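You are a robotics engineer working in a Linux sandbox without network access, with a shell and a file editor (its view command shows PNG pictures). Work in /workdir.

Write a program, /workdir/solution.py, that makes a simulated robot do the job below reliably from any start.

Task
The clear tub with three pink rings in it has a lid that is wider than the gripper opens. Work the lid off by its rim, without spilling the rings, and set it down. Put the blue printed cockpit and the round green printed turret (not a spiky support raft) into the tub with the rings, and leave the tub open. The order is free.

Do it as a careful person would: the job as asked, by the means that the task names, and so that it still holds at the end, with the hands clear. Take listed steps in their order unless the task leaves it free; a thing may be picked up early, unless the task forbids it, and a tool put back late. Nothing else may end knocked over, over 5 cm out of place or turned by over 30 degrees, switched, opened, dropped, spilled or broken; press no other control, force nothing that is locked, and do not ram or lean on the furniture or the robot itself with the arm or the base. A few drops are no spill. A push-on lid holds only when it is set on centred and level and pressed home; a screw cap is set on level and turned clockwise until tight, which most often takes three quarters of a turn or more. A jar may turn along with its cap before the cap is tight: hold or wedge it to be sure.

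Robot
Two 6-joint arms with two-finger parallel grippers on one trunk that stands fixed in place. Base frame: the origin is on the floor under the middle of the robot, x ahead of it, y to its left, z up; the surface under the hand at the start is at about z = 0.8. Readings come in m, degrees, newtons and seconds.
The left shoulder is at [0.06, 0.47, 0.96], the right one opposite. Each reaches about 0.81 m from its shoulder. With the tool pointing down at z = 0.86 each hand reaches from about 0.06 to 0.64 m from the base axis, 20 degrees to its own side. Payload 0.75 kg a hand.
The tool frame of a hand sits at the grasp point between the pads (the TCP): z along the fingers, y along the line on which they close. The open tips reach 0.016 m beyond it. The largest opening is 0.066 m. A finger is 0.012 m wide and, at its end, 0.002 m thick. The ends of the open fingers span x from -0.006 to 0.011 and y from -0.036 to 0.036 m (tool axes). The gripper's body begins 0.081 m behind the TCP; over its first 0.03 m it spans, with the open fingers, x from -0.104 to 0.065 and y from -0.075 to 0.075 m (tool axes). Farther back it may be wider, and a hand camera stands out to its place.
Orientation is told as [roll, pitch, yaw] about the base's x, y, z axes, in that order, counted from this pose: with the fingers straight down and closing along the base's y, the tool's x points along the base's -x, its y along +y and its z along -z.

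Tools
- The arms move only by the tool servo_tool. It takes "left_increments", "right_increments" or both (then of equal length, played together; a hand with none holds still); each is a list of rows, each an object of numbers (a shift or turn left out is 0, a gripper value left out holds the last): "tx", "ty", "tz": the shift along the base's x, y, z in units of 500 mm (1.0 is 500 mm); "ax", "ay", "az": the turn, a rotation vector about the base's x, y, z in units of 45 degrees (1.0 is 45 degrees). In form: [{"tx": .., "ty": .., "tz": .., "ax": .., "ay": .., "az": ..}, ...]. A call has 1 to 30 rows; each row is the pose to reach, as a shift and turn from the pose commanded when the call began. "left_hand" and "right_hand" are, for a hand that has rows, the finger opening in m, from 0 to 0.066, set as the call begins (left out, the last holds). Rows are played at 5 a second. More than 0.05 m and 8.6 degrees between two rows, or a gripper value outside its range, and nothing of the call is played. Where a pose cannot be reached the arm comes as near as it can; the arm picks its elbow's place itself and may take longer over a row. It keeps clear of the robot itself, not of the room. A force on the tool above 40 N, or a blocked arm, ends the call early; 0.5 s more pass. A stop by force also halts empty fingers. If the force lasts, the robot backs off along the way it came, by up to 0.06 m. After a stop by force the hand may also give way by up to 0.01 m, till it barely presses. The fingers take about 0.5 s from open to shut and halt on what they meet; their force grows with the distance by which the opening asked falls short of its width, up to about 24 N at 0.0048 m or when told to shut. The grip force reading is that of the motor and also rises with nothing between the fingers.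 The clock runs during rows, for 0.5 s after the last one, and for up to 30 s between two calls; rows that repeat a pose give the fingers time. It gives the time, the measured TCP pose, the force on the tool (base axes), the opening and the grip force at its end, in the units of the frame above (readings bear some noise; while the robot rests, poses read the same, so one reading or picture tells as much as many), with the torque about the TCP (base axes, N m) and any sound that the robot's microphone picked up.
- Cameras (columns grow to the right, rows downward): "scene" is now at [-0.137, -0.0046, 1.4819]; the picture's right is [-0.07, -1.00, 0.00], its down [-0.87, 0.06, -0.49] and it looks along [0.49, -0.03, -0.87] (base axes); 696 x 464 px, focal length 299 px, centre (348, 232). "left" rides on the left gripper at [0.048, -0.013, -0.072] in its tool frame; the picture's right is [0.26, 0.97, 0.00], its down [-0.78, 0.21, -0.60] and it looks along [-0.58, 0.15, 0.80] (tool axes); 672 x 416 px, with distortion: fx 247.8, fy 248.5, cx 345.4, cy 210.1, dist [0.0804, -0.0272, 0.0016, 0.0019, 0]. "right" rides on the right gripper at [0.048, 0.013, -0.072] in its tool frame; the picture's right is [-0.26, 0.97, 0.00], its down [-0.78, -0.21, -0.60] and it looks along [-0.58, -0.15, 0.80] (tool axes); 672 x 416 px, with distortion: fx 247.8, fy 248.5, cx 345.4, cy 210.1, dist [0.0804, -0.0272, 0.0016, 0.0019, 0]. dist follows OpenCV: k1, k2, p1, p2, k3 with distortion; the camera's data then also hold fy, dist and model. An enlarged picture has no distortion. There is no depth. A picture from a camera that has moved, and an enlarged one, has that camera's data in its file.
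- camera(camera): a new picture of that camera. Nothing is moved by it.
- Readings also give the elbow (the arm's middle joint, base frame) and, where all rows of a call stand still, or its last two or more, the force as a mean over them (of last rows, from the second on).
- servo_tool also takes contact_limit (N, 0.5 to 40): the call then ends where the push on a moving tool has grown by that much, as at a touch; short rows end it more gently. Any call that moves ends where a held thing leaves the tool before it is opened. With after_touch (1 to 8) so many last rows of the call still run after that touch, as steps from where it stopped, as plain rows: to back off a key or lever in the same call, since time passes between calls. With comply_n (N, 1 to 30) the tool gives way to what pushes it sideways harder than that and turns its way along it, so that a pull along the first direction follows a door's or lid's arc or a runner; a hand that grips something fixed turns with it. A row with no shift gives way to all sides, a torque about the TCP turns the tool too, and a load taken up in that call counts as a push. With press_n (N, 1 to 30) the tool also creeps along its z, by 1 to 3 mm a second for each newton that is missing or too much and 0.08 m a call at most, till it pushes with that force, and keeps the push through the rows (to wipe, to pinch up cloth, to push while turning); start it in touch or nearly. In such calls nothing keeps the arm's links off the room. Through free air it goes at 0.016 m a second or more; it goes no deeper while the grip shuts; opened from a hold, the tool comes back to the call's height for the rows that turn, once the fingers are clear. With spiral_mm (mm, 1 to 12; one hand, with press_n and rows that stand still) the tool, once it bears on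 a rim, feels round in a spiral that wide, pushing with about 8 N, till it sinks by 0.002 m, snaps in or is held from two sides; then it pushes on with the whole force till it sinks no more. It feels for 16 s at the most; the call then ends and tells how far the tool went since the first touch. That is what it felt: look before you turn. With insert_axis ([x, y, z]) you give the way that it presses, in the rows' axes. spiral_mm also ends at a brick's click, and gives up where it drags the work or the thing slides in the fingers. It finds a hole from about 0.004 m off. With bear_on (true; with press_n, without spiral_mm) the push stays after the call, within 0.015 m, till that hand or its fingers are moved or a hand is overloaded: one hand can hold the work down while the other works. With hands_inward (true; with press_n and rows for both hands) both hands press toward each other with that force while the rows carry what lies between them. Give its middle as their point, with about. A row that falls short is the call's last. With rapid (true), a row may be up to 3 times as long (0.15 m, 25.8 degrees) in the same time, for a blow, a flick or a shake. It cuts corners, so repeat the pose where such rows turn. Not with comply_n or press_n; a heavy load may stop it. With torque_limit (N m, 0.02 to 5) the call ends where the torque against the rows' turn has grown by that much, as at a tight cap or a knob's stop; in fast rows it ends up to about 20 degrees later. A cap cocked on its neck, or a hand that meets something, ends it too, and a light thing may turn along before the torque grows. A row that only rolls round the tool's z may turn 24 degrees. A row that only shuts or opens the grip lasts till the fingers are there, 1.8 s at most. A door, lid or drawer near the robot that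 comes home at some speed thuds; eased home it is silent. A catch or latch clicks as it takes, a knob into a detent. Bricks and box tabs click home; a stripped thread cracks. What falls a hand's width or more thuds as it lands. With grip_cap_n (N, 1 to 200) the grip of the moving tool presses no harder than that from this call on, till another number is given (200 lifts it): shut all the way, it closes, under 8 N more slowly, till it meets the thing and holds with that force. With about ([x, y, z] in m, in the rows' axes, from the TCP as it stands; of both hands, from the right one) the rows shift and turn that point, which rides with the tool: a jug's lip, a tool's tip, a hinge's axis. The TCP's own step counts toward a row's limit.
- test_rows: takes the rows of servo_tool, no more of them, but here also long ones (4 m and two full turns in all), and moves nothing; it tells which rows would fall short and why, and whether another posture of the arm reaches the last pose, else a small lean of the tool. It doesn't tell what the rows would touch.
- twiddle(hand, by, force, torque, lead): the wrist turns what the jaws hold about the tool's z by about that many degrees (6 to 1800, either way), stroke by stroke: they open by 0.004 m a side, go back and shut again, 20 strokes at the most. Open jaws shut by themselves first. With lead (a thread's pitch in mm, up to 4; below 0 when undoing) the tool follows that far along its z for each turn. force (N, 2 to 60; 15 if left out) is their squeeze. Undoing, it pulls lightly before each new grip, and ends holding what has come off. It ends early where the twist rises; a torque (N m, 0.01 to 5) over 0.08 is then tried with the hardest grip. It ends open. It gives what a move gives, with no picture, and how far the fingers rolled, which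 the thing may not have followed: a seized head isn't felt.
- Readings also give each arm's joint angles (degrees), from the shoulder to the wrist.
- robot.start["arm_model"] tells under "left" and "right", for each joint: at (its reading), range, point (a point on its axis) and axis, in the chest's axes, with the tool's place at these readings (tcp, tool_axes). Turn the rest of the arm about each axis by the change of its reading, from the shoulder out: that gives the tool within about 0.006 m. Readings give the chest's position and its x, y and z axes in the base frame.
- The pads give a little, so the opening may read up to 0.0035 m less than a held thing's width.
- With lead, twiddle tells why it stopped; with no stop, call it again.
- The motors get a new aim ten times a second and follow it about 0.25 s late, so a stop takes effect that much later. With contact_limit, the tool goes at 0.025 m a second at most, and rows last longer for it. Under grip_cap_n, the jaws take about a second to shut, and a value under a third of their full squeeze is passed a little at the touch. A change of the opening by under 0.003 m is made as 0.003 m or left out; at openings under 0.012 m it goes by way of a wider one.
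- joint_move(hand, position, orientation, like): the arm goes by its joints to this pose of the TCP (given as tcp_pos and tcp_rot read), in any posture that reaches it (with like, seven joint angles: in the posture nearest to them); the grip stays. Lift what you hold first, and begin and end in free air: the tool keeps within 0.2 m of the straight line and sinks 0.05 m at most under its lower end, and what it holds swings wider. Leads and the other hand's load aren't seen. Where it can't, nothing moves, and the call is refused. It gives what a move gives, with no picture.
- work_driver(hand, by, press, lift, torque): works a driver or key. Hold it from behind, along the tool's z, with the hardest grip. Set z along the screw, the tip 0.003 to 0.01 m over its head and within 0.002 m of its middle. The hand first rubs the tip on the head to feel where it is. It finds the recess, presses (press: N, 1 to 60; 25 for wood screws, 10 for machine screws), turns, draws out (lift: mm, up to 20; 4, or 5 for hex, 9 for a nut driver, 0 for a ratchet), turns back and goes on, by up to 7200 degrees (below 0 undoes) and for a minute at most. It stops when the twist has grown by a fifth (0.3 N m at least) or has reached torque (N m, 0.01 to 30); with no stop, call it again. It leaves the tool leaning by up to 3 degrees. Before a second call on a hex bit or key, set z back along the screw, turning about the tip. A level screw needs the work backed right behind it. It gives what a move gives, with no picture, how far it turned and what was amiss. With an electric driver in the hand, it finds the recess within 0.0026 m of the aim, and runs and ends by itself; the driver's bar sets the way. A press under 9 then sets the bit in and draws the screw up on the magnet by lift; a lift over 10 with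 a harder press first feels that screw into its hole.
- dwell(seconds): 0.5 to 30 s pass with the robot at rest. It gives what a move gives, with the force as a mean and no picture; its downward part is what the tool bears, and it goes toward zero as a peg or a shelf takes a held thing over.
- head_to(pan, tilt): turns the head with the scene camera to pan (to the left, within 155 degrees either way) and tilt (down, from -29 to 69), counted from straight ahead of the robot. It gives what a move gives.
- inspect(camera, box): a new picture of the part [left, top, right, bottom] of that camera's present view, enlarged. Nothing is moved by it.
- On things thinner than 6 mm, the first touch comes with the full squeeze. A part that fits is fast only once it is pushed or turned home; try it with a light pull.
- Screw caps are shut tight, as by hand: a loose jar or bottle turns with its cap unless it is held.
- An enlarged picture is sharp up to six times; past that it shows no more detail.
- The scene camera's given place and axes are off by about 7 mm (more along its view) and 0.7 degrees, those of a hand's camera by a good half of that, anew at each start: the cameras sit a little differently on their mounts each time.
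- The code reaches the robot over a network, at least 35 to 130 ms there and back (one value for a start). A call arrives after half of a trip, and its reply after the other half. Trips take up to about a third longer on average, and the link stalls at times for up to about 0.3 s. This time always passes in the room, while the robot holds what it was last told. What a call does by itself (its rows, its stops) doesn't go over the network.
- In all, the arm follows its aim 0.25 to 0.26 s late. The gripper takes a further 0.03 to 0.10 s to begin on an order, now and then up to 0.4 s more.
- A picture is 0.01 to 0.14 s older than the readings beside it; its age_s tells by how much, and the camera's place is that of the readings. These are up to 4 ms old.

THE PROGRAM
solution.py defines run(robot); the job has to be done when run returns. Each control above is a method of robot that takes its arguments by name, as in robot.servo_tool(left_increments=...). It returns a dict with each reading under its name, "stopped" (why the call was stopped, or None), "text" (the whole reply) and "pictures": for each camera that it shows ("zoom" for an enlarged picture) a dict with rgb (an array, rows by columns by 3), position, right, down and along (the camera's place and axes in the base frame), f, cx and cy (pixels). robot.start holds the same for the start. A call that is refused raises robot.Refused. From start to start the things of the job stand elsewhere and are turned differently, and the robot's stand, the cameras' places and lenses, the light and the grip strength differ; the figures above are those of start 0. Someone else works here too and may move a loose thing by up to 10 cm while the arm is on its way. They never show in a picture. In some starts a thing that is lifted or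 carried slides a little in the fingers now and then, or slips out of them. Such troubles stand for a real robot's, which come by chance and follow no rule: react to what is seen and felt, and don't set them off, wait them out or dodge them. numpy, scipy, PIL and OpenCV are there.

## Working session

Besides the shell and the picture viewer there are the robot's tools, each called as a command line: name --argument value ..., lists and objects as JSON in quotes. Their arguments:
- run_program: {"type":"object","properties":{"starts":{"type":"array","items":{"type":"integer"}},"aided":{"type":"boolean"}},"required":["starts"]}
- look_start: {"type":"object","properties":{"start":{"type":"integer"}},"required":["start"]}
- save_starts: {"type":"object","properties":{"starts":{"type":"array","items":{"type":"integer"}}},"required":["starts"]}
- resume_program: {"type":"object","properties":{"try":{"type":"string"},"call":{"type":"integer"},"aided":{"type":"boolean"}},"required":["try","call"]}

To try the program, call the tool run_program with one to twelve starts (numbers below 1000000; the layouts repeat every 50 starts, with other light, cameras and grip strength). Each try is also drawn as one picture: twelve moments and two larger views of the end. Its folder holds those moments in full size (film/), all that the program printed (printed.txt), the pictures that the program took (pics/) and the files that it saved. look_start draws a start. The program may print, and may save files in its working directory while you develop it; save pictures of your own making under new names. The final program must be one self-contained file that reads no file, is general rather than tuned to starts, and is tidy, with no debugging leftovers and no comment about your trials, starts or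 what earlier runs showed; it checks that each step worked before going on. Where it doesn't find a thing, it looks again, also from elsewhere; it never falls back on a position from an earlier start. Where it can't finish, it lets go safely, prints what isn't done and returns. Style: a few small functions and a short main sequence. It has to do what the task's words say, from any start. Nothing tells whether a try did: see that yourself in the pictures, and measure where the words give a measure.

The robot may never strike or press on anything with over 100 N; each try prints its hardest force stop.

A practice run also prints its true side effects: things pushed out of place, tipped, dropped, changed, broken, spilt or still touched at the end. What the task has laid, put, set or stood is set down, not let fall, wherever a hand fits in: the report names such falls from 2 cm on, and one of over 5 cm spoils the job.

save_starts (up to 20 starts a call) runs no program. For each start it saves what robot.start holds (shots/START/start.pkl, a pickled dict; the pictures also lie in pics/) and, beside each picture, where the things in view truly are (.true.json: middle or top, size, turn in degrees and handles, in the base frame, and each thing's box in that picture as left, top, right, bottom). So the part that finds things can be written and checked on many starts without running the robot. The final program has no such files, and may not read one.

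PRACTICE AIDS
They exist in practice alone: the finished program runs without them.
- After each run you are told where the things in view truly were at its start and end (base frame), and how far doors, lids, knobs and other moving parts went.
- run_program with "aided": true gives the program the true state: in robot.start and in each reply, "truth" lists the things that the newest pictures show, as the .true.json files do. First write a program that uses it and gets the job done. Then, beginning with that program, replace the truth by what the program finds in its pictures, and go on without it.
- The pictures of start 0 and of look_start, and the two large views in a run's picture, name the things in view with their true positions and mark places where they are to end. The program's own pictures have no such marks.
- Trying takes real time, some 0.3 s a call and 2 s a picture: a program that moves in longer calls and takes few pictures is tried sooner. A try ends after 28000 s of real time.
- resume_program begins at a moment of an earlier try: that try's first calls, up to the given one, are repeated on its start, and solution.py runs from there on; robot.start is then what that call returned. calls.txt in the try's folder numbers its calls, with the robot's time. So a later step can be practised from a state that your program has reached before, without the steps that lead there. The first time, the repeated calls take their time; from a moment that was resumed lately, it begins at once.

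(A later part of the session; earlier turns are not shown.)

run_program --starts '[40,41,42,43,44,45,46,47,48,49]'

```text
start 40: the program ran to its end; ended at 276 s after 217 calls; force stops 0; side effects: none; picture: runs/062_start40/film.png
truly, at the start (base frame, m): print tub middle [0.33, -0.2, 0.836], turned -90.0 degrees; printed cockpit middle [0.269, 0.166, 0.812], turned -146.0 degrees; printed turret middle [0.461, 0.007, 0.814], turned 111.0 degrees; print tub lid middle [0.33, -0.2, 0.87], turned -90.0 degrees; printed collar middle [0.294, -0.149, 0.825], turned -91.0 degrees; printed collar middle [0.293, -0.201, 0.825], turned -91.0 degrees; printed collar middle [0.293, -0.253, 0.825], turned -91.0 degrees; support raft middle [0.485, 0.105, 0.81], turned -110.0 degrees; turret print middle [0.59, 0.032, 0.921], turned -90.0 degrees; cockpit print middle [0.59, -0.03, 0.918], turned -90.0 degrees; loaded build plate middle [0.59, 0.0, 0.856], turned -90.0 degrees; printed cockpit middle [0.57, 0.21, 0.814], turned -70.0 degrees; plastic scraper middle [0.548, -0.159, 0.803], turned -15.0 degrees; printed hull middle [0.55, -0.33, 0.815], turned -90.0 degrees; support raft middle [0.485, -0.425, 0.812], turned -50.0 degrees; steel parts tray middle [0.57, 0.25, 0.81], turned -88.0 degrees
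truly, at the end (base frame, m): print tub middle [0.334, -0.199, 0.836], turned -90.0 degrees; printed cockpit middle [0.361, -0.171, 0.815], turned -91.0 degrees; printed turret middle [0.33, -0.211, 0.817], turned 50.0 degrees; print tub lid middle [0.339, -0.44, 0.805], turned -89.0 degrees; printed collar middle [0.297, -0.252, 0.825], turned -91.0 degrees; support raft middle [0.485, -0.425, 0.812], turned -50.0 degrees; printed collar middle [0.297, -0.199, 0.825], turned -91.0 degrees; masking tape middle [0.49, -0.575, 0.809], turned -90.0 degrees; printed collar middle [0.52, 0.56, 0.813], turned -50.0 degrees; printed collar middle [0.298, -0.148, 0.825], turned -91.0 degrees; printed hull middle [0.55, -0.33, 0.815], turned -90.0 degrees; beaker middle [0.59, -0.5, 0.845], turned -90.0 degrees; sponge middle [0.51, -0.66, 0.816]; support raft middle [0.61, 0.4, 0.808], turned -25.0 degrees; curing chamber door middle [0.694, 0.546, 0.948], turned to 0.0 degrees (shut 0.0, open 115.0); steel parts tray middle [0.57, 0.25, 0.81], turned -88.0 degrees
truly, parts that move: curing chamber door turns from 0 (shut) to 115 (open) degrees: 0 at the start, 0 to 0 on the way, 0 at the end; kitchen scale tare button slides from 0 (shut) to 2 (open) mm: -0 at the start, -0 to -0 on the way, -0 at the end; stirrer knob turns from 0 (shut) to 180 (open) degrees: 0 at the start, 0 to 0 on the way, 0 at the end
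Done: the lid is off and set down, and the cockpit and the turret are in the tub.

start 41: the program ran to its end; ended at 385 s after 316 calls; force stops 0; side effects: none; picture: runs/062_start41/film.png
truly, at the start (base frame, m): print tub middle [0.43, -0.1, 0.836], turned -90.0 degrees; printed cockpit middle [0.445, 0.247, 0.812], turned -108.0 degrees; printed turret middle [0.594, 0.04, 0.814], turned 117.0 degrees; print tub lid middle [0.43, -0.1, 0.87], turned -90.0 degrees; printed collar middle [0.393, -0.101, 0.825], turned -91.0 degrees; printed collar middle [0.394, -0.049, 0.825], turned -91.0 degrees; printed collar middle [0.393, -0.153, 0.825], turned -91.0 degrees; support raft middle [0.585, 0.205, 0.81], turned -110.0 degrees; turret print middle [0.69, 0.132, 0.921], turned -90.0 degrees; cockpit print middle [0.69, 0.07, 0.918], turned -90.0 degrees; loaded build plate middle [0.69, 0.1, 0.856], turned -90.0 degrees
truly, at the end (base frame, m): print tub middle [0.434, -0.101, 0.836], turned -88.0 degrees; printed cockpit middle [0.459, -0.136, 0.815], turned -89.0 degrees; printed turret middle [0.462, -0.079, 0.817], turned 82.0 degrees; print tub lid middle [0.439, -0.347, 0.805], turned -90.0 degrees; printed collar middle [0.398, -0.155, 0.825], turned -89.0 degrees; masking tape middle [0.59, -0.475, 0.809], turned -90.0 degrees; support raft middle [0.585, -0.325, 0.812], turned -50.0 degrees; sponge middle [0.61, -0.56, 0.816]
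truly, parts that move: kitchen scale tare button slides from 0 (shut) to 2 (open) mm: -0 at the start, -0 to -0 on the way, -0 at the end; stirrer knob turns from 0 (shut) to 180 (open) degrees: 0 at the start, 0 to 0 on the way, 0 at the end
Done: the lid is off and set down, and the cockpit and the turret are in the tub.

start 42: the program ran to its end; ended at 314 s after 251 calls; force stops 0; side effects: none; picture: runs/062_start42/film.png
truly, at the start (base frame, m): print tub middle [0.43, -0.15, 0.836], turned -90.0 degrees; printed cockpit middle [0.37, 0.027, 0.812], turned 99.0 degrees; printed turret middle [0.456, -0.019, 0.814], turned 86.0 degrees; print tub lid middle [0.43, -0.15, 0.87], turned -90.0 degrees; printed collar middle [0.393, -0.203, 0.825], turned -91.0 degrees; printed collar middle [0.393, -0.151, 0.825], turned -91.0 degrees; printed collar middle [0.394, -0.099, 0.825], turned -91.0 degrees; support raft middle [0.585, -0.375, 0.812], turned -50.0 degrees; printed hull middle [0.65, -0.28, 0.815], turned -90.0 degrees; support raft middle [0.585, 0.155, 0.81], turned -110.0 degrees; plastic scraper middle [0.648, -0.11, 0.803], turned -15.0 degrees; turret print middle [0.69, 0.082, 0.921], turned -90.0 degrees; cockpit print middle [0.69, 0.02, 0.918], turned -90.0 degrees; masking tape middle [0.59, -0.525, 0.809], turned -90.0 degrees
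truly, at the end (base frame, m): print tub middle [0.432, -0.143, 0.836], turned -88.0 degrees; printed cockpit middle [0.458, -0.17, 0.815], turned 97.0 degrees; printed turret middle [0.455, -0.119, 0.817], turned -9.0 degrees; print tub lid middle [0.449, -0.386, 0.805], turned -87.0 degrees; printed collar middle [0.396, -0.199, 0.825], turned -89.0 degrees; support raft middle [0.585, -0.375, 0.812], turned -50.0 degrees; masking tape middle [0.59, -0.525, 0.809], turned -90.0 degrees; printed collar middle [0.396, -0.146, 0.825], turned -89.0 degrees; sponge middle [0.61, -0.61, 0.816]; printed collar middle [0.395, -0.094, 0.825], turned -89.0 degrees
truly, parts that move: kitchen scale tare button slides from 0 (shut) to 2 (open) mm: -0 at the start, -0 to -0 on the way, -0 at the end; stirrer knob turns from 0 (shut) to 180 (open) degrees: 0 at the start, 0 to 0 on the way, 0 at the end
Done: the lid is off and set down, and the cockpit and the turret are in the tub.

start 43: the program ran to its end; ended at 302 s after 218 calls; force stops 0; side effects: none; picture: runs/062_start43/film.png
truly, at the start (base frame, m): print tub middle [0.38, -0.2, 0.836], turned -90.0 degrees; printed cockpit middle [0.411, -0.017, 0.812], turned 57.0 degrees; printed turret middle [0.402, 0.129, 0.814], turned -174.0 degrees; print tub lid middle [0.38, -0.2, 0.87], turned -90.0 degrees; printed collar middle [0.343, -0.253, 0.825], turned -91.0 degrees; printed collar middle [0.344, -0.149, 0.825], turned -91.0 degrees; printed collar middle [0.343, -0.201, 0.825], turned -91.0 degrees; support raft middle [0.535, -0.425, 0.812], turned -50.0 degrees; printed hull middle [0.6, -0.33, 0.815], turned -90.0 degrees; support raft middle [0.535, 0.105, 0.81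], turned -110.0 degrees; beaker middle [0.64, -0.5, 0.845], turned -90.0 degrees; turret print middle [0.64, 0.032, 0.921], turned -90.0 degrees; masking tape middle [0.54, -0.575, 0.809], turned -90.0 degrees; cockpit print middle [0.64, -0.03, 0.918], turned -90.0 degrees; loaded build plate middle [0.64, 0.0, 0.856], turned -90.0 degrees; plastic scraper middle [0.598, -0.159, 0.803], turned -15.0 degrees
truly, at the end (base frame, m): print tub middle [0.374, -0.204, 0.836], turned -90.0 degrees; printed cockpit middle [0.399, -0.235, 0.815], turned -90.0 degrees; printed turret middle [0.397, -0.183, 0.817], turned 151.0 degrees; print tub lid middle [0.381, -0.452, 0.805], turned -89.0 degrees; printed collar middle [0.337, -0.258, 0.825], turned -91.0 degrees; printed collar middle [0.338, -0.205, 0.825], turned -91.0 degrees; support raft middle [0.535, -0.425, 0.812], turned -50.0 degrees; printed collar middle [0.339, -0.153, 0.825], turned -91.0 degrees; masking tape middle [0.54, -0.575, 0.809], turned -90.0 degrees; printed collar middle [0.57, 0.56, 0.813], turned -50.0 degrees; printed hull middle [0.6, -0.33, 0.815], turned -90.0 degrees; beaker middle [0.64, -0.5, 0.845], turned -90.0 degrees; sponge middle [0.56, -0.66, 0.816]
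truly, parts that move: kitchen scale tare button slides from 0 (shut) to 2 (open) mm: -0 at the start, -0 to -0 on the way, -0 at the end; stirrer knob turns from 0 (shut) to 180 (open) degrees: 0 at the start, 0 to 0 on the way, 0 at the end
Done: the lid is off and set down, and the cockpit and the turret are in the tub.

start 44: the program ran to its end; ended at 294 s after 223 calls; force stops 0; side effects: none; picture: runs/062_start44/film.png
truly, at the start (base frame, m): print tub middle [0.33, -0.2, 0.836], turned -90.0 degrees; printed cockpit middle [0.399, -0.051, 0.812], turned -82.0 degrees; printed turret middle [0.336, 0.147, 0.814], turned -126.0 degrees; print tub lid middle [0.33, -0.2, 0.87], turned -90.0 degrees; printed collar middle [0.294, -0.149, 0.825], turned -91.0 degrees; support raft middle [0.485, 0.105, 0.81], turned -110.0 degrees; printed collar middle [0.293, -0.201, 0.825], turned -91.0 degrees; printed collar middle [0.293, -0.253, 0.825], turned -91.0 degrees; turret print middle [0.59, 0.032, 0.921], turned -90.0 degrees; cockpit print middle [0.59, -0.03, 0.918], turned -90.0 degrees; loaded build plate middle [0.59, 0.0, 0.856], turned -90.0 degrees; printed cockpit middle [0.57, 0.21, 0.814], turned -70.0 degrees; steel parts tray middle [0.57, 0.25, 0.81], turned -88.0 degrees; plastic scraper middle [0.548, -0.16, 0.803], turned -15.0 degrees; support raft middle [0.485, -0.425, 0.812], turned -50.0 degrees; printed hull middle [0.55, -0.33, 0.815], turned -90.0 degrees
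truly, at the end (base frame, m): print tub middle [0.325, -0.202, 0.836], turned -92.0 degrees; printed cockpit middle [0.343, -0.181, 0.815], turned -90.0 degrees; printed turret middle [0.342, -0.241, 0.817], turned -73.0 degrees; print tub lid middle [0.323, -0.447, 0.805], turned -93.0 degrees; printed collar middle [0.285, -0.255, 0.825], turned -94.0 degrees; support raft middle [0.485, -0.425, 0.812], turned -50.0 degrees; printed collar middle [0.289, -0.203, 0.825], turned -94.0 degrees; masking tape middle [0.49, -0.575, 0.809], turned -90.0 degrees; printed collar middle [0.52, 0.56, 0.813], turned -50.0 degrees; printed collar middle [0.292, -0.151, 0.825], turned -93.0 degrees; printed hull middle [0.55, -0.33, 0.815], turned -90.0 degrees; beaker middle [0.59, -0.5, 0.845], turned -90.0 degrees; sponge middle [0.51, -0.66, 0.816]; support raft middle [0.61, 0.4, 0.808], turned -25.0 degrees; curing chamber door middle [0.694, 0.545, 0.948], turned to 0.0 degrees (shut 0.0, open 115.0)
truly, parts that move: curing chamber door turns from 0 (shut) to 115 (open) degrees: 0 at the start, 0 to 0 on the way, 0 at the end; kitchen scale tare button slides from 0 (shut) to 2 (open) mm: -0 at the start, -0 to -0 on the way, -0 at the end; stirrer knob turns from 0 (shut) to 180 (open) degrees: 0 at the start, 0 to 0 on the way, 0 at the end
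Done: the lid is off and set down, and the cockpit and the turret are in the tub.

start 45: the program ran to its end; ended at 345 s after 255 calls; force stops 1, the hardest at 40 N; side effects: none; picture: runs/062_start45/film.png
truly, at the start (base frame, m): print tub middle [0.33, -0.1, 0.836], turned -90.0 degrees; printed cockpit middle [0.393, 0.267, 0.812], turned 130.0 degrees; printed turret middle [0.384, 0.037, 0.814], turned 73.0 degrees; print tub lid middle [0.33, -0.1, 0.87], turned -90.0 degrees; printed collar middle [0.293, -0.101, 0.825], turned -91.0 degrees; printed collar middle [0.293, -0.153, 0.825], turned -91.0 degrees; printed collar middle [0.294, -0.049, 0.825], turned -91.0 degrees; support raft middle [0.485, 0.205, 0.81], turned -110.0 degrees; turret print middle [0.59, 0.132, 0.921], turned -90.0 degrees; cockpit print middle [0.59, 0.07, 0.918], turned -90.0 degrees; loaded build plate middle [0.59, 0.1, 0.856], turned -90.0 degrees; plastic scraper middle [0.548, -0.059, 0.803], turned -15.0 degrees; printed hull middle [0.55, -0.23, 0.815], turned -90.0 degrees; support raft middle [0.485, -0.325, 0.812], turned -50.0 degrees; printed cockpit middle [0.57, 0.31, 0.814], turned -70.0 degrees; sanding block middle [0.654, -0.12, 0.815], turned -90.0 degrees
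truly, at the end (base frame, m): print tub middle [0.334, -0.094, 0.836], turned -88.0 degrees; printed cockpit middle [0.351, -0.129, 0.815], turned 91.0 degrees; printed turret middle [0.353, -0.074, 0.817], turned -179.0 degrees; print tub lid middle [0.352, -0.34, 0.805], turned -87.0 degrees; masking tape middle [0.49, -0.475, 0.809], turned -90.0 degrees; support raft middle [0.485, -0.325, 0.812], turned -50.0 degrees; sponge middle [0.51, -0.56, 0.816]; beaker middle [0.59, -0.4, 0.845], turned -90.0 degrees; printed collar middle [0.298, -0.149, 0.825], turned -89.0 degrees; steel parts tray middle [0.57, 0.35, 0.81], turned -88.0 degrees; support raft middle [0.485, 0.205, 0.81], turned -110.0 degrees; printed cockpit middle [0.57, 0.31, 0.814], turned -70.0 degrees; printed collar middle [0.52, 0.66, 0.813], turned -50.0 degrees; support raft middle [0.61, 0.5, 0.808], turned -25.0 degrees; stirring bar middle [0.61, -0.53, 0.805], turned -70.0 degrees; printed hull middle [0.55, -0.23, 0.815], turned -90.0 degrees
truly, parts that move: kitchen scale tare button slides from 0 (shut) to 2 (open) mm: -0 at the start, -0 to -0 on the way, -0 at the end; stirrer knob turns from 0 (shut) to 180 (open) degrees: 0 at the start, 0 to 0 on the way, 0 at the end
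Done: the lid is off and set down, and the cockpit and the turret are in the tub.

start 46: the program ran to its end; ended at 320 s after 252 calls; force stops 0; side effects: none; picture: runs/062_start46/film.png
truly, at the start (base frame, m): print tub middle [0.38, -0.1, 0.836], turned -90.0 degrees; printed cockpit middle [0.51, 0.085, 0.812], turned 45.0 degrees; printed turret middle [0.425, 0.28, 0.814], turned -71.0 degrees; print tub lid middle [0.38, -0.1, 0.87], turned -90.0 degrees; printed collar middle [0.343, -0.153, 0.825], turned -91.0 degrees; printed collar middle [0.343, -0.101, 0.825], turned -91.0 degrees; printed collar middle [0.344, -0.049, 0.825], turned -91.0 degrees; support raft middle [0.535, 0.205, 0.81], turned -110.0 degrees; turret print middle [0.64, 0.132, 0.921], turned -90.0 degrees; support raft middle [0.535, -0.325, 0.812], turned -50.0 degrees; cockpit print middle [0.64, 0.07, 0.918], turned -90.0 degrees; printed hull middle [0.6, -0.23, 0.815], turned -90.0 degrees; plastic scraper middle [0.598, -0.059, 0.803], turned -15.0 degrees; loaded build plate middle [0.64, 0.1, 0.856], turned -90.0 degrees; printed cockpit middle [0.62, 0.31, 0.814], turned -70.0 degrees; sanding block middle [0.704, -0.12, 0.815], turned -90.0 degrees
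truly, at the end (base frame, m): print tub middle [0.382, -0.105, 0.836], turned -89.0 degrees; printed cockpit middle [0.403, -0.082, 0.815], turned 96.0 degrees; printed turret middle [0.407, -0.138, 0.817], turned -66.0 degrees; print tub lid middle [0.393, -0.34, 0.805], turned -87.0 degrees; masking tape middle [0.54, -0.475, 0.809], turned -90.0 degrees; support raft middle [0.535, -0.325, 0.812], turned -50.0 degrees; printed collar middle [0.346, -0.157, 0.825], turned -89.0 degrees; sponge middle [0.56, -0.56, 0.816]; printed collar middle [0.346, -0.106, 0.825], turned -90.0 degrees; beaker middle [0.64, -0.4, 0.845], turned -90.0 degrees; support raft middle [0.535, 0.205, 0.81], turned -110.0 degrees; steel parts tray middle [0.62, 0.35, 0.81], turned -88.0 degrees; printed collar middle [0.57, 0.66, 0.813], turned -50.0 degrees
truly, parts that move: kitchen scale tare button slides from 0 (shut) to 2 (open) mm: -0 at the start, -0 to -0 on the way, -0 at the end; stirrer knob turns from 0 (shut) to 180 (open) degrees: 0 at the start, 0 to 0 on the way, 0 at the end
Done: the lid is off and set down, and the cockpit and the turret are in the tub.

start 47: the program ran to its end; ended at 301 s after 230 calls; force stops 0; side effects: none; picture: runs/062_start47/film.png
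truly, at the start (base frame, m): print tub middle [0.38, -0.2, 0.836], turned -90.0 degrees; printed cockpit middle [0.32, 0.136, 0.812], turned 124.0 degrees; printed turret middle [0.552, -0.034, 0.814], turned -84.0 degrees; print tub lid middle [0.38, -0.2, 0.87], turned -90.0 degrees; printed collar middle [0.343, -0.201, 0.825], turned -91.0 degrees; printed collar middle [0.344, -0.149, 0.825], turned -91.0 degrees; printed collar middle [0.343, -0.253, 0.825], turned -91.0 degrees; support raft middle [0.535, 0.105, 0.81], turned -110.0 degrees; turret print middle [0.64, 0.032, 0.921], turned -90.0 degrees; cockpit print middle [0.64, -0.03, 0.918], turned -90.0 degrees; loaded build plate middle [0.64, 0.0, 0.856], turned -90.0 degrees; plastic scraper middle [0.598, -0.159, 0.803], turned -15.0 degrees; printed cockpit middle [0.62, 0.21, 0.814], turned -70.0 degrees; printed hull middle [0.6, -0.33, 0.815], turned -90.0 degrees; support raft middle [0.535, -0.425, 0.812], turned -50.0 degrees
truly, at the end (base frame, m): print tub middle [0.383, -0.199, 0.836], turned -88.0 degrees; printed cockpit middle [0.409, -0.23, 0.815], turned 92.0 degrees; printed turret middle [0.403, -0.166, 0.817], turned -77.0 degrees; print tub lid middle [0.388, -0.45, 0.805], turned -88.0 degrees; printed collar middle [0.347, -0.254, 0.825], turned -89.0 degrees; printed collar middle [0.346, -0.202, 0.825], turned -89.0 degrees; support raft middle [0.535, -0.425, 0.812], turned -50.0 degrees; masking tape middle [0.54, -0.575, 0.809], turned -90.0 degrees; printed collar middle [0.345, -0.15, 0.825], turned -89.0 degrees; printed collar middle [0.57, 0.56, 0.813], turned -50.0 degrees; printed hull middle [0.6, -0.33, 0.815], turned -90.0 degrees; beaker middle [0.64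, -0.5, 0.845], turned -90.0 degrees; sponge middle [0.56, -0.66, 0.816]
truly, parts that move: kitchen scale tare button slides from 0 (shut) to 2 (open) mm: -0 at the start, -0 to -0 on the way, -0 at the end; stirrer knob turns from 0 (shut) to 180 (open) degrees: 0 at the start, 0 to 0 on the way, 0 at the end
Done: the lid is off and set down, and the cockpit and the turret are in the tub.

start 48: the program ran to its end; ended at 278 s after 220 calls; force stops 0; side effects: none; picture: runs/062_start48/film.png
truly, at the start (base frame, m): print tub middle [0.33, -0.2, 0.836], turned -90.0 degrees; printed cockpit middle [0.285, 0.006, 0.812], turned 10.0 degrees; printed turret middle [0.286, 0.113, 0.814], turned -162.0 degrees; print tub lid middle [0.33, -0.2, 0.87], turned -90.0 degrees; printed collar middle [0.293, -0.253, 0.825], turned -91.0 degrees; printed collar middle [0.293, -0.201, 0.825], turned -91.0 degrees; printed collar middle [0.294, -0.149, 0.825], turned -91.0 degrees; support raft middle [0.485, 0.105, 0.81], turned -110.0 degrees; turret print middle [0.59, 0.032, 0.921], turned -90.0 degrees; cockpit print middle [0.59, -0.03, 0.918], turned -90.0 degrees; loaded build plate middle [0.59, 0.0, 0.856], turned -90.0 degrees; printed hull middle [0.55, -0.33, 0.815], turned -90.0 degrees; support raft middle [0.485, -0.425, 0.812], turned -50.0 degrees; plastic scraper middle [0.548, -0.16, 0.803], turned -15.0 degrees; printed cockpit middle [0.57, 0.21, 0.814], turned -70.0 degrees; sanding block middle [0.654, -0.22, 0.815], turned -90.0 degrees
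truly, at the end (base frame, m): print tub middle [0.328, -0.216, 0.836], turned -87.0 degrees; printed cockpit middle [0.36, -0.251, 0.815], turned -88.0 degrees; printed turret middle [0.35, -0.192, 0.817], turned 130.0 degrees; print tub lid middle [0.361, -0.439, 0.805], turned -85.0 degrees; printed collar middle [0.293, -0.268, 0.825], turned -88.0 degrees; support raft middle [0.485, -0.425, 0.812], turned -50.0 degrees; printed collar middle [0.292, -0.216, 0.825], turned -88.0 degrees; masking tape middle [0.49, -0.575, 0.809], turned -90.0 degrees; printed collar middle [0.29, -0.164, 0.825], turned -88.0 degrees; printed collar middle [0.52, 0.56, 0.813], turned -50.0 degrees; beaker middle [0.59, -0.5, 0.845], turned -90.0 degrees; printed hull middle [0.55, -0.33, 0.815], turned -90.0 degrees; sponge middle [0.51, -0.66, 0.816]; support raft middle [0.61, 0.4, 0.808], turned -25.0 degrees; steel parts tray middle [0.57, 0.25, 0.81], turned -88.0 degrees; curing chamber door middle [0.694, 0.545, 0.948], turned to 0.0 degrees (shut 0.0, open 115.0)
truly, parts that move: curing chamber door turns from 0 (shut) to 115 (open) degrees: 0 at the start, 0 to 0 on the way, 0 at the end; kitchen scale tare button slides from 0 (shut) to 2 (open) mm: -0 at the start, -0 to -0 on the way, -0 at the end; stirrer knob turns from 0 (shut) to 180 (open) degrees: 0 at the start, 0 to 0 on the way, 0 at the end
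Done: the lid is off and set down, and the cockpit and the turret are in the tub.

start 49: the program ran to its end; ended at 346 s after 264 calls; force stops 0; side effects: none; picture: runs/062_start49/film.png
truly, at the start (base frame, m): print tub middle [0.38, -0.1, 0.836], turned -90.0 degrees; printed cockpit middle [0.391, 0.057, 0.812], turned -23.0 degrees; printed turret middle [0.402, 0.235, 0.814], turned -134.0 degrees; print tub lid middle [0.38, -0.1, 0.87], turned -90.0 degrees; printed collar middle [0.343, -0.153, 0.825], turned -91.0 degrees; printed collar middle [0.343, -0.101, 0.825], turned -91.0 degrees; printed collar middle [0.344, -0.049, 0.825], turned -91.0 degrees; support raft middle [0.535, -0.325, 0.812], turned -50.0 degrees; printed hull middle [0.6, -0.23, 0.815], turned -90.0 degrees; plastic scraper middle [0.598, -0.059, 0.803], turned -15.0 degrees; support raft middle [0.535, 0.205, 0.81], turned -110.0 degrees; turret print middle [0.64, 0.132, 0.921], turned -90.0 degrees; cockpit print middle [0.64, 0.07, 0.918], turned -90.0 degrees; loaded build plate middle [0.64, 0.1, 0.856], turned -90.0 degrees
truly, at the end (base frame, m): print tub middle [0.381, -0.114, 0.836], turned -91.0 degrees; printed cockpit middle [0.41, -0.089, 0.815], turned 93.0 degrees; printed turret middle [0.407, -0.144, 0.817], turned -144.0 degrees; print tub lid middle [0.38, -0.346, 0.805], turned -92.0 degrees; masking tape middle [0.54, -0.475, 0.809], turned -90.0 degrees; printed collar middle [0.343, -0.162, 0.825], turned -92.0 degrees; support raft middle [0.535, -0.325, 0.812], turned -50.0 degrees; sponge middle [0.56, -0.56, 0.816]; printed collar middle [0.344, -0.11, 0.825], turned -92.0 degrees; beaker middle [0.64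, -0.4, 0.845], turned -90.0 degrees; printed collar middle [0.57, 0.66, 0.813], turned -50.0 degrees; support raft middle [0.535, 0.205, 0.81], turned -110.0 degrees
truly, parts that move: kitchen scale tare button slides from 0 (shut) to 2 (open) mm: -0 at the start, -0 to -0 on the way, -0 at the end; stirrer knob turns from 0 (shut) to 180 (open) degrees: 0 at the start, 0 to 0 on the way, 0 at the end
Done: the lid is off and set down, and the cockpit and the turret are in the tub.
```

View /workdir/runs/062_start45/film.png

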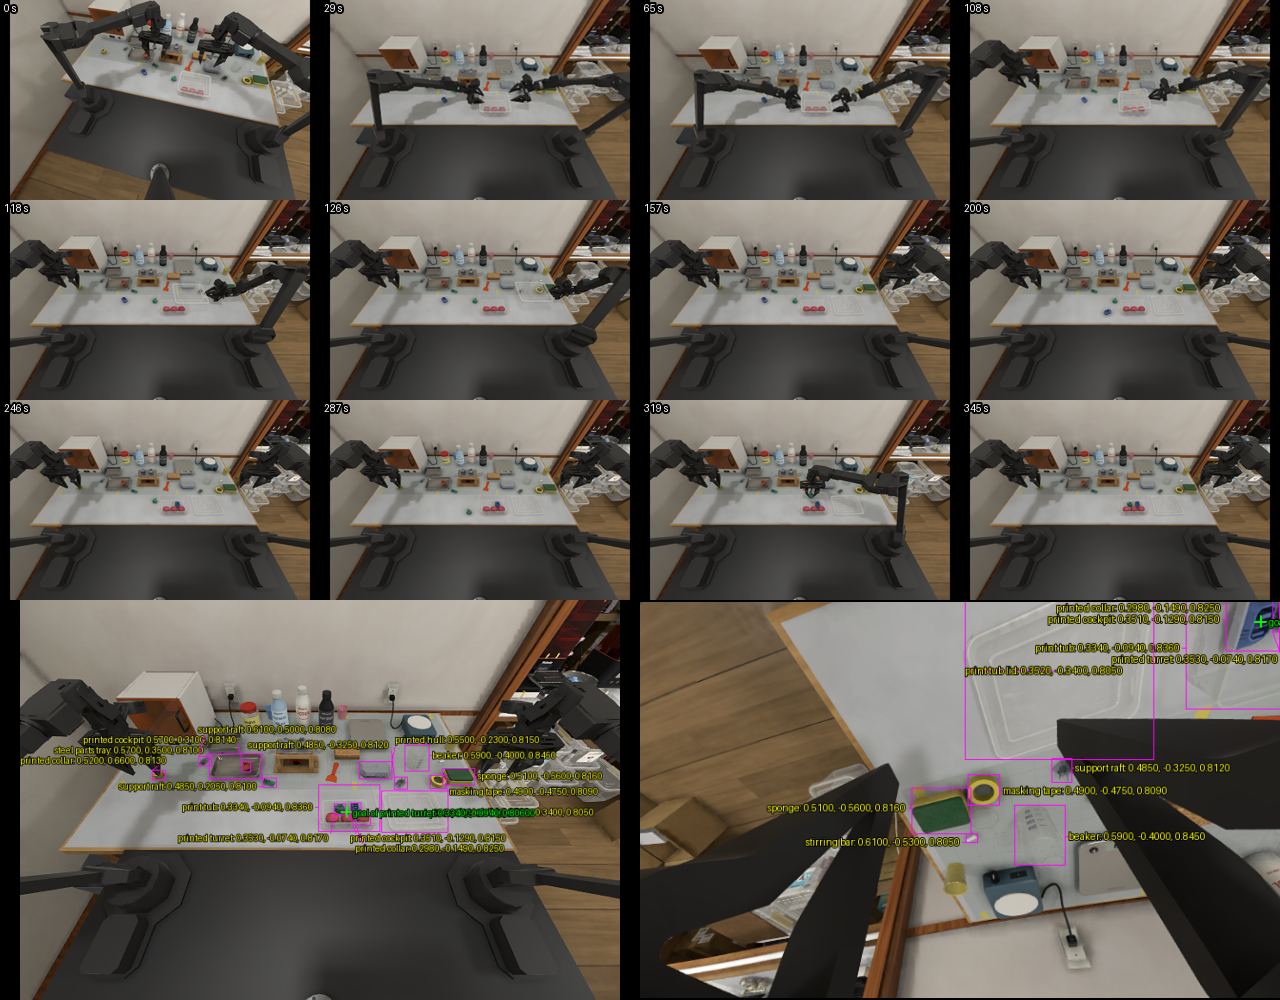

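View /workdir/runs/062_start40/film.png

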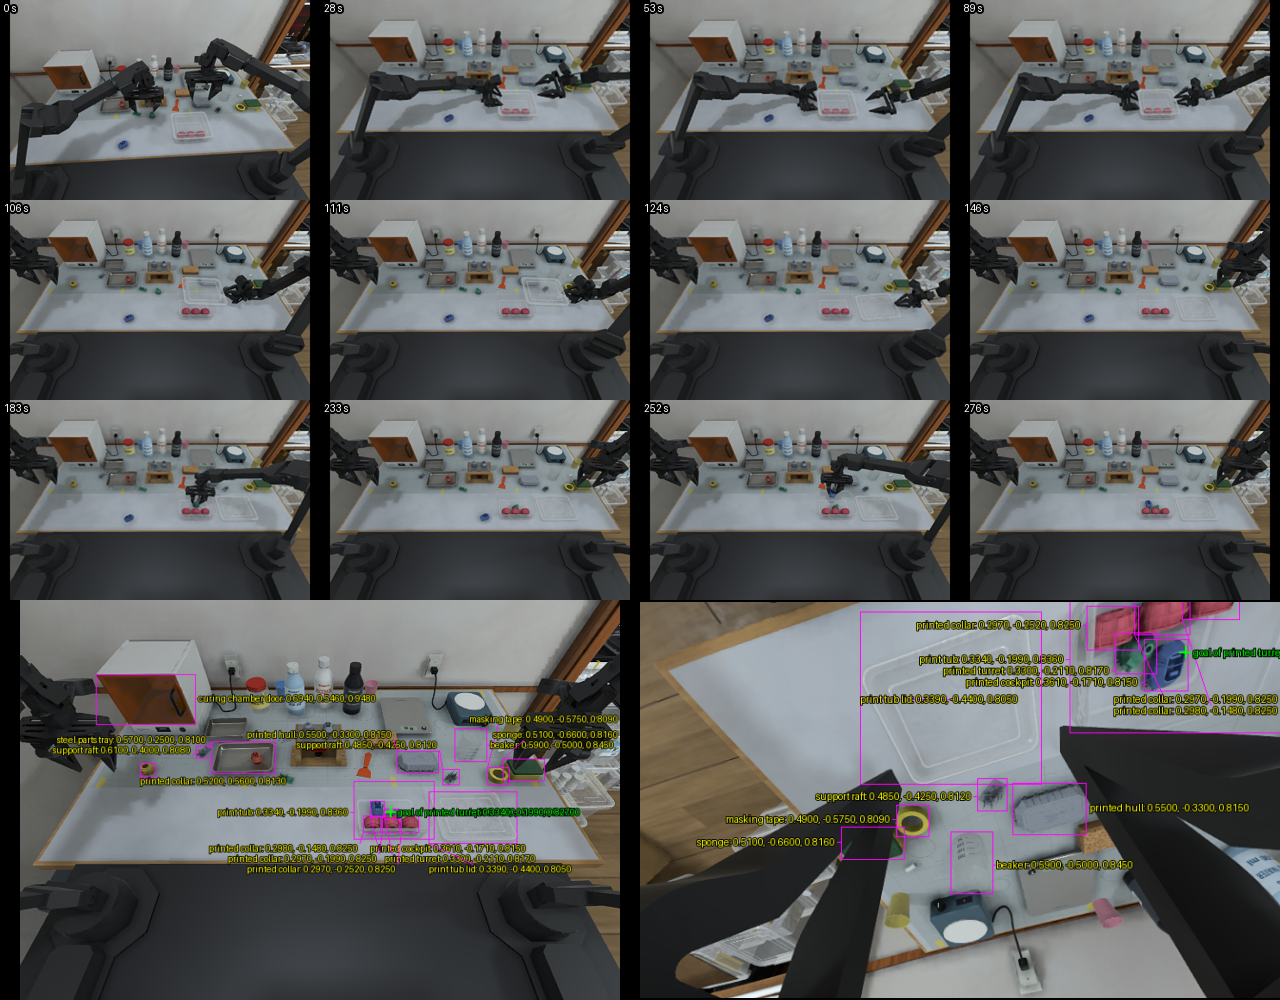

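```bash
cd /workdir && grep -n -i -E 'stop|force' runs/062_start45/calls.txt | head; head -5 runs/062_start45/calls.txt; ls runs/062_start40/pics | grep png | tr '\n' ' '; echo; ls runs/062_start45/pics | grep png | tr '\n' ' '
```

```text
1 1.4 s head_to
2 1.6 s camera
3 4.0 s servo_tool
4 6.7 s servo_tool
5 6.8 s camera
000_left.png 000_right.png 000_scene.png 002_scene.png 006_scene.png 007_zoom.png 014_zoom.png 024_zoom.png 025_zoom.png 033_zoom.png 034_zoom.png 055_zoom.png 071_zoom.png 086_scene.png 094_scene.png 095_scene.png 097_scene.png 099_scene.png 101_scene.png 103_scene.png 105_scene.png 107_scene.png 109_scene.png 111_scene.png 113_scene.png 115_scene.png 127_scene.png 128_zoom.png 129_zoom.png 130_scene.png 131_zoom.png 132_zoom.png 133_scene.png 134_zoom.png 135_scene.png 136_zoom.png 137_zoom.png 140_zoom.png 141_right.png 143_right.png 149_right.png 154_right.png 163_scene.png 164_zoom.png 176_scene.png 177_zoom.png 178_zoom.png 179_scene.png 180_zoom.png 183_zoom.png 184_left.png 186_left.png 192_left.png 206_scene.png 207_zoom.png 208_zoom.png 209_scene.png 210_zoom.png 213_zoom.png 214_right.png 216_right.png 221_right.png 229_scene.png 230_zoom.png 241_scene.png 242_zoom.png 243_zoom.png 
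000_left.png 000_right.png 000_scene.png 002_scene.png 006_scene.png 007_zoom.png 014_zoom.png 023_zoom.png 024_zoom.png 032_zoom.png 033_zoom.png 056_zoom.png 072_zoom.png 088_scene.png 096_scene.png 097_scene.png 099_scene.png 101_scene.png 103_scene.png 105_scene.png 107_scene.png 109_scene.png 111_scene.png 113_scene.png 115_scene.png 117_scene.png 129_scene.png 130_zoom.png 131_zoom.png 132_scene.png 133_zoom.png 134_zoom.png 135_scene.png 136_zoom.png 137_scene.png 138_zoom.png 139_zoom.png 142_zoom.png 143_left.png 145_left.png 152_left.png 167_scene.png 168_zoom.png 169_zoom.png 170_scene.png 171_zoom.png 172_scene.png 173_zoom.png 174_zoom.png 178_zoom.png 179_right.png 184_right.png 189_right.png 197_scene.png 198_zoom.png 209_scene.png 210_zoom.png 211_zoom.png 212_scene.png 213_zoom.png 214_zoom.png 217_zoom.png 218_left.png 220_left.png 227_left.png 242_scene.png 243_zoom.png 244_zoom.png 245_scene.png 246_zoom.png 247_zoom.png 251_zoom.png 252_right.png 255_right.png 263_right.png 270_scene.png 271_zoom.png 282_scene.png 283_zoom.png 284_zoom.png 
```

```bash
cd /workdir && cmp solution.py solution_062.py && echo "same as tested build" && wc -l solution.py && python3 -m py_compile solution.py && echo compiles && grep -nE "#DEV|truth|open\(|pickle|import dev|imwrite|\.save\(" solution.py; grep -nE "^import|^from" solution.py; for d in runs/062_start*; do echo "== $d"; tail -n 3 $d/printed.txt; done
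```

```text
same as tested build
907 solution.py
compiles
2:import itertools
3:import math
4:import re
5:from collections import namedtuple
7:import cv2
8:import numpy as np
9:from scipy.spatial.transform import Rotation
== runs/062_start40
Done: the lid is off and set down, and the cockpit and the turret are in the tub.
== runs/062_start41
Done: the lid is off and set down, and the cockpit and the turret are in the tub.
== runs/062_start42
Done: the lid is off and set down, and the cockpit and the turret are in the tub.
== runs/062_start43
Done: the lid is off and set down, and the cockpit and the turret are in the tub.
== runs/062_start44
Done: the lid is off and set down, and the cockpit and the turret are in the tub.
== runs/062_start45
Done: the lid is off and set down, and the cockpit and the turret are in the tub.
== runs/062_start46
Done: the lid is off and set down, and the cockpit and the turret are in the tub.
== runs/062_start47
Done: the lid is off and set down, and the cockpit and the turret are in the tub.
== runs/062_start48
Done: the lid is off and set down, and the cockpit and the turret are in the tub.
== runs/062_start49
Done: the lid is off and set down, and the cockpit and the turret are in the tub.
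```

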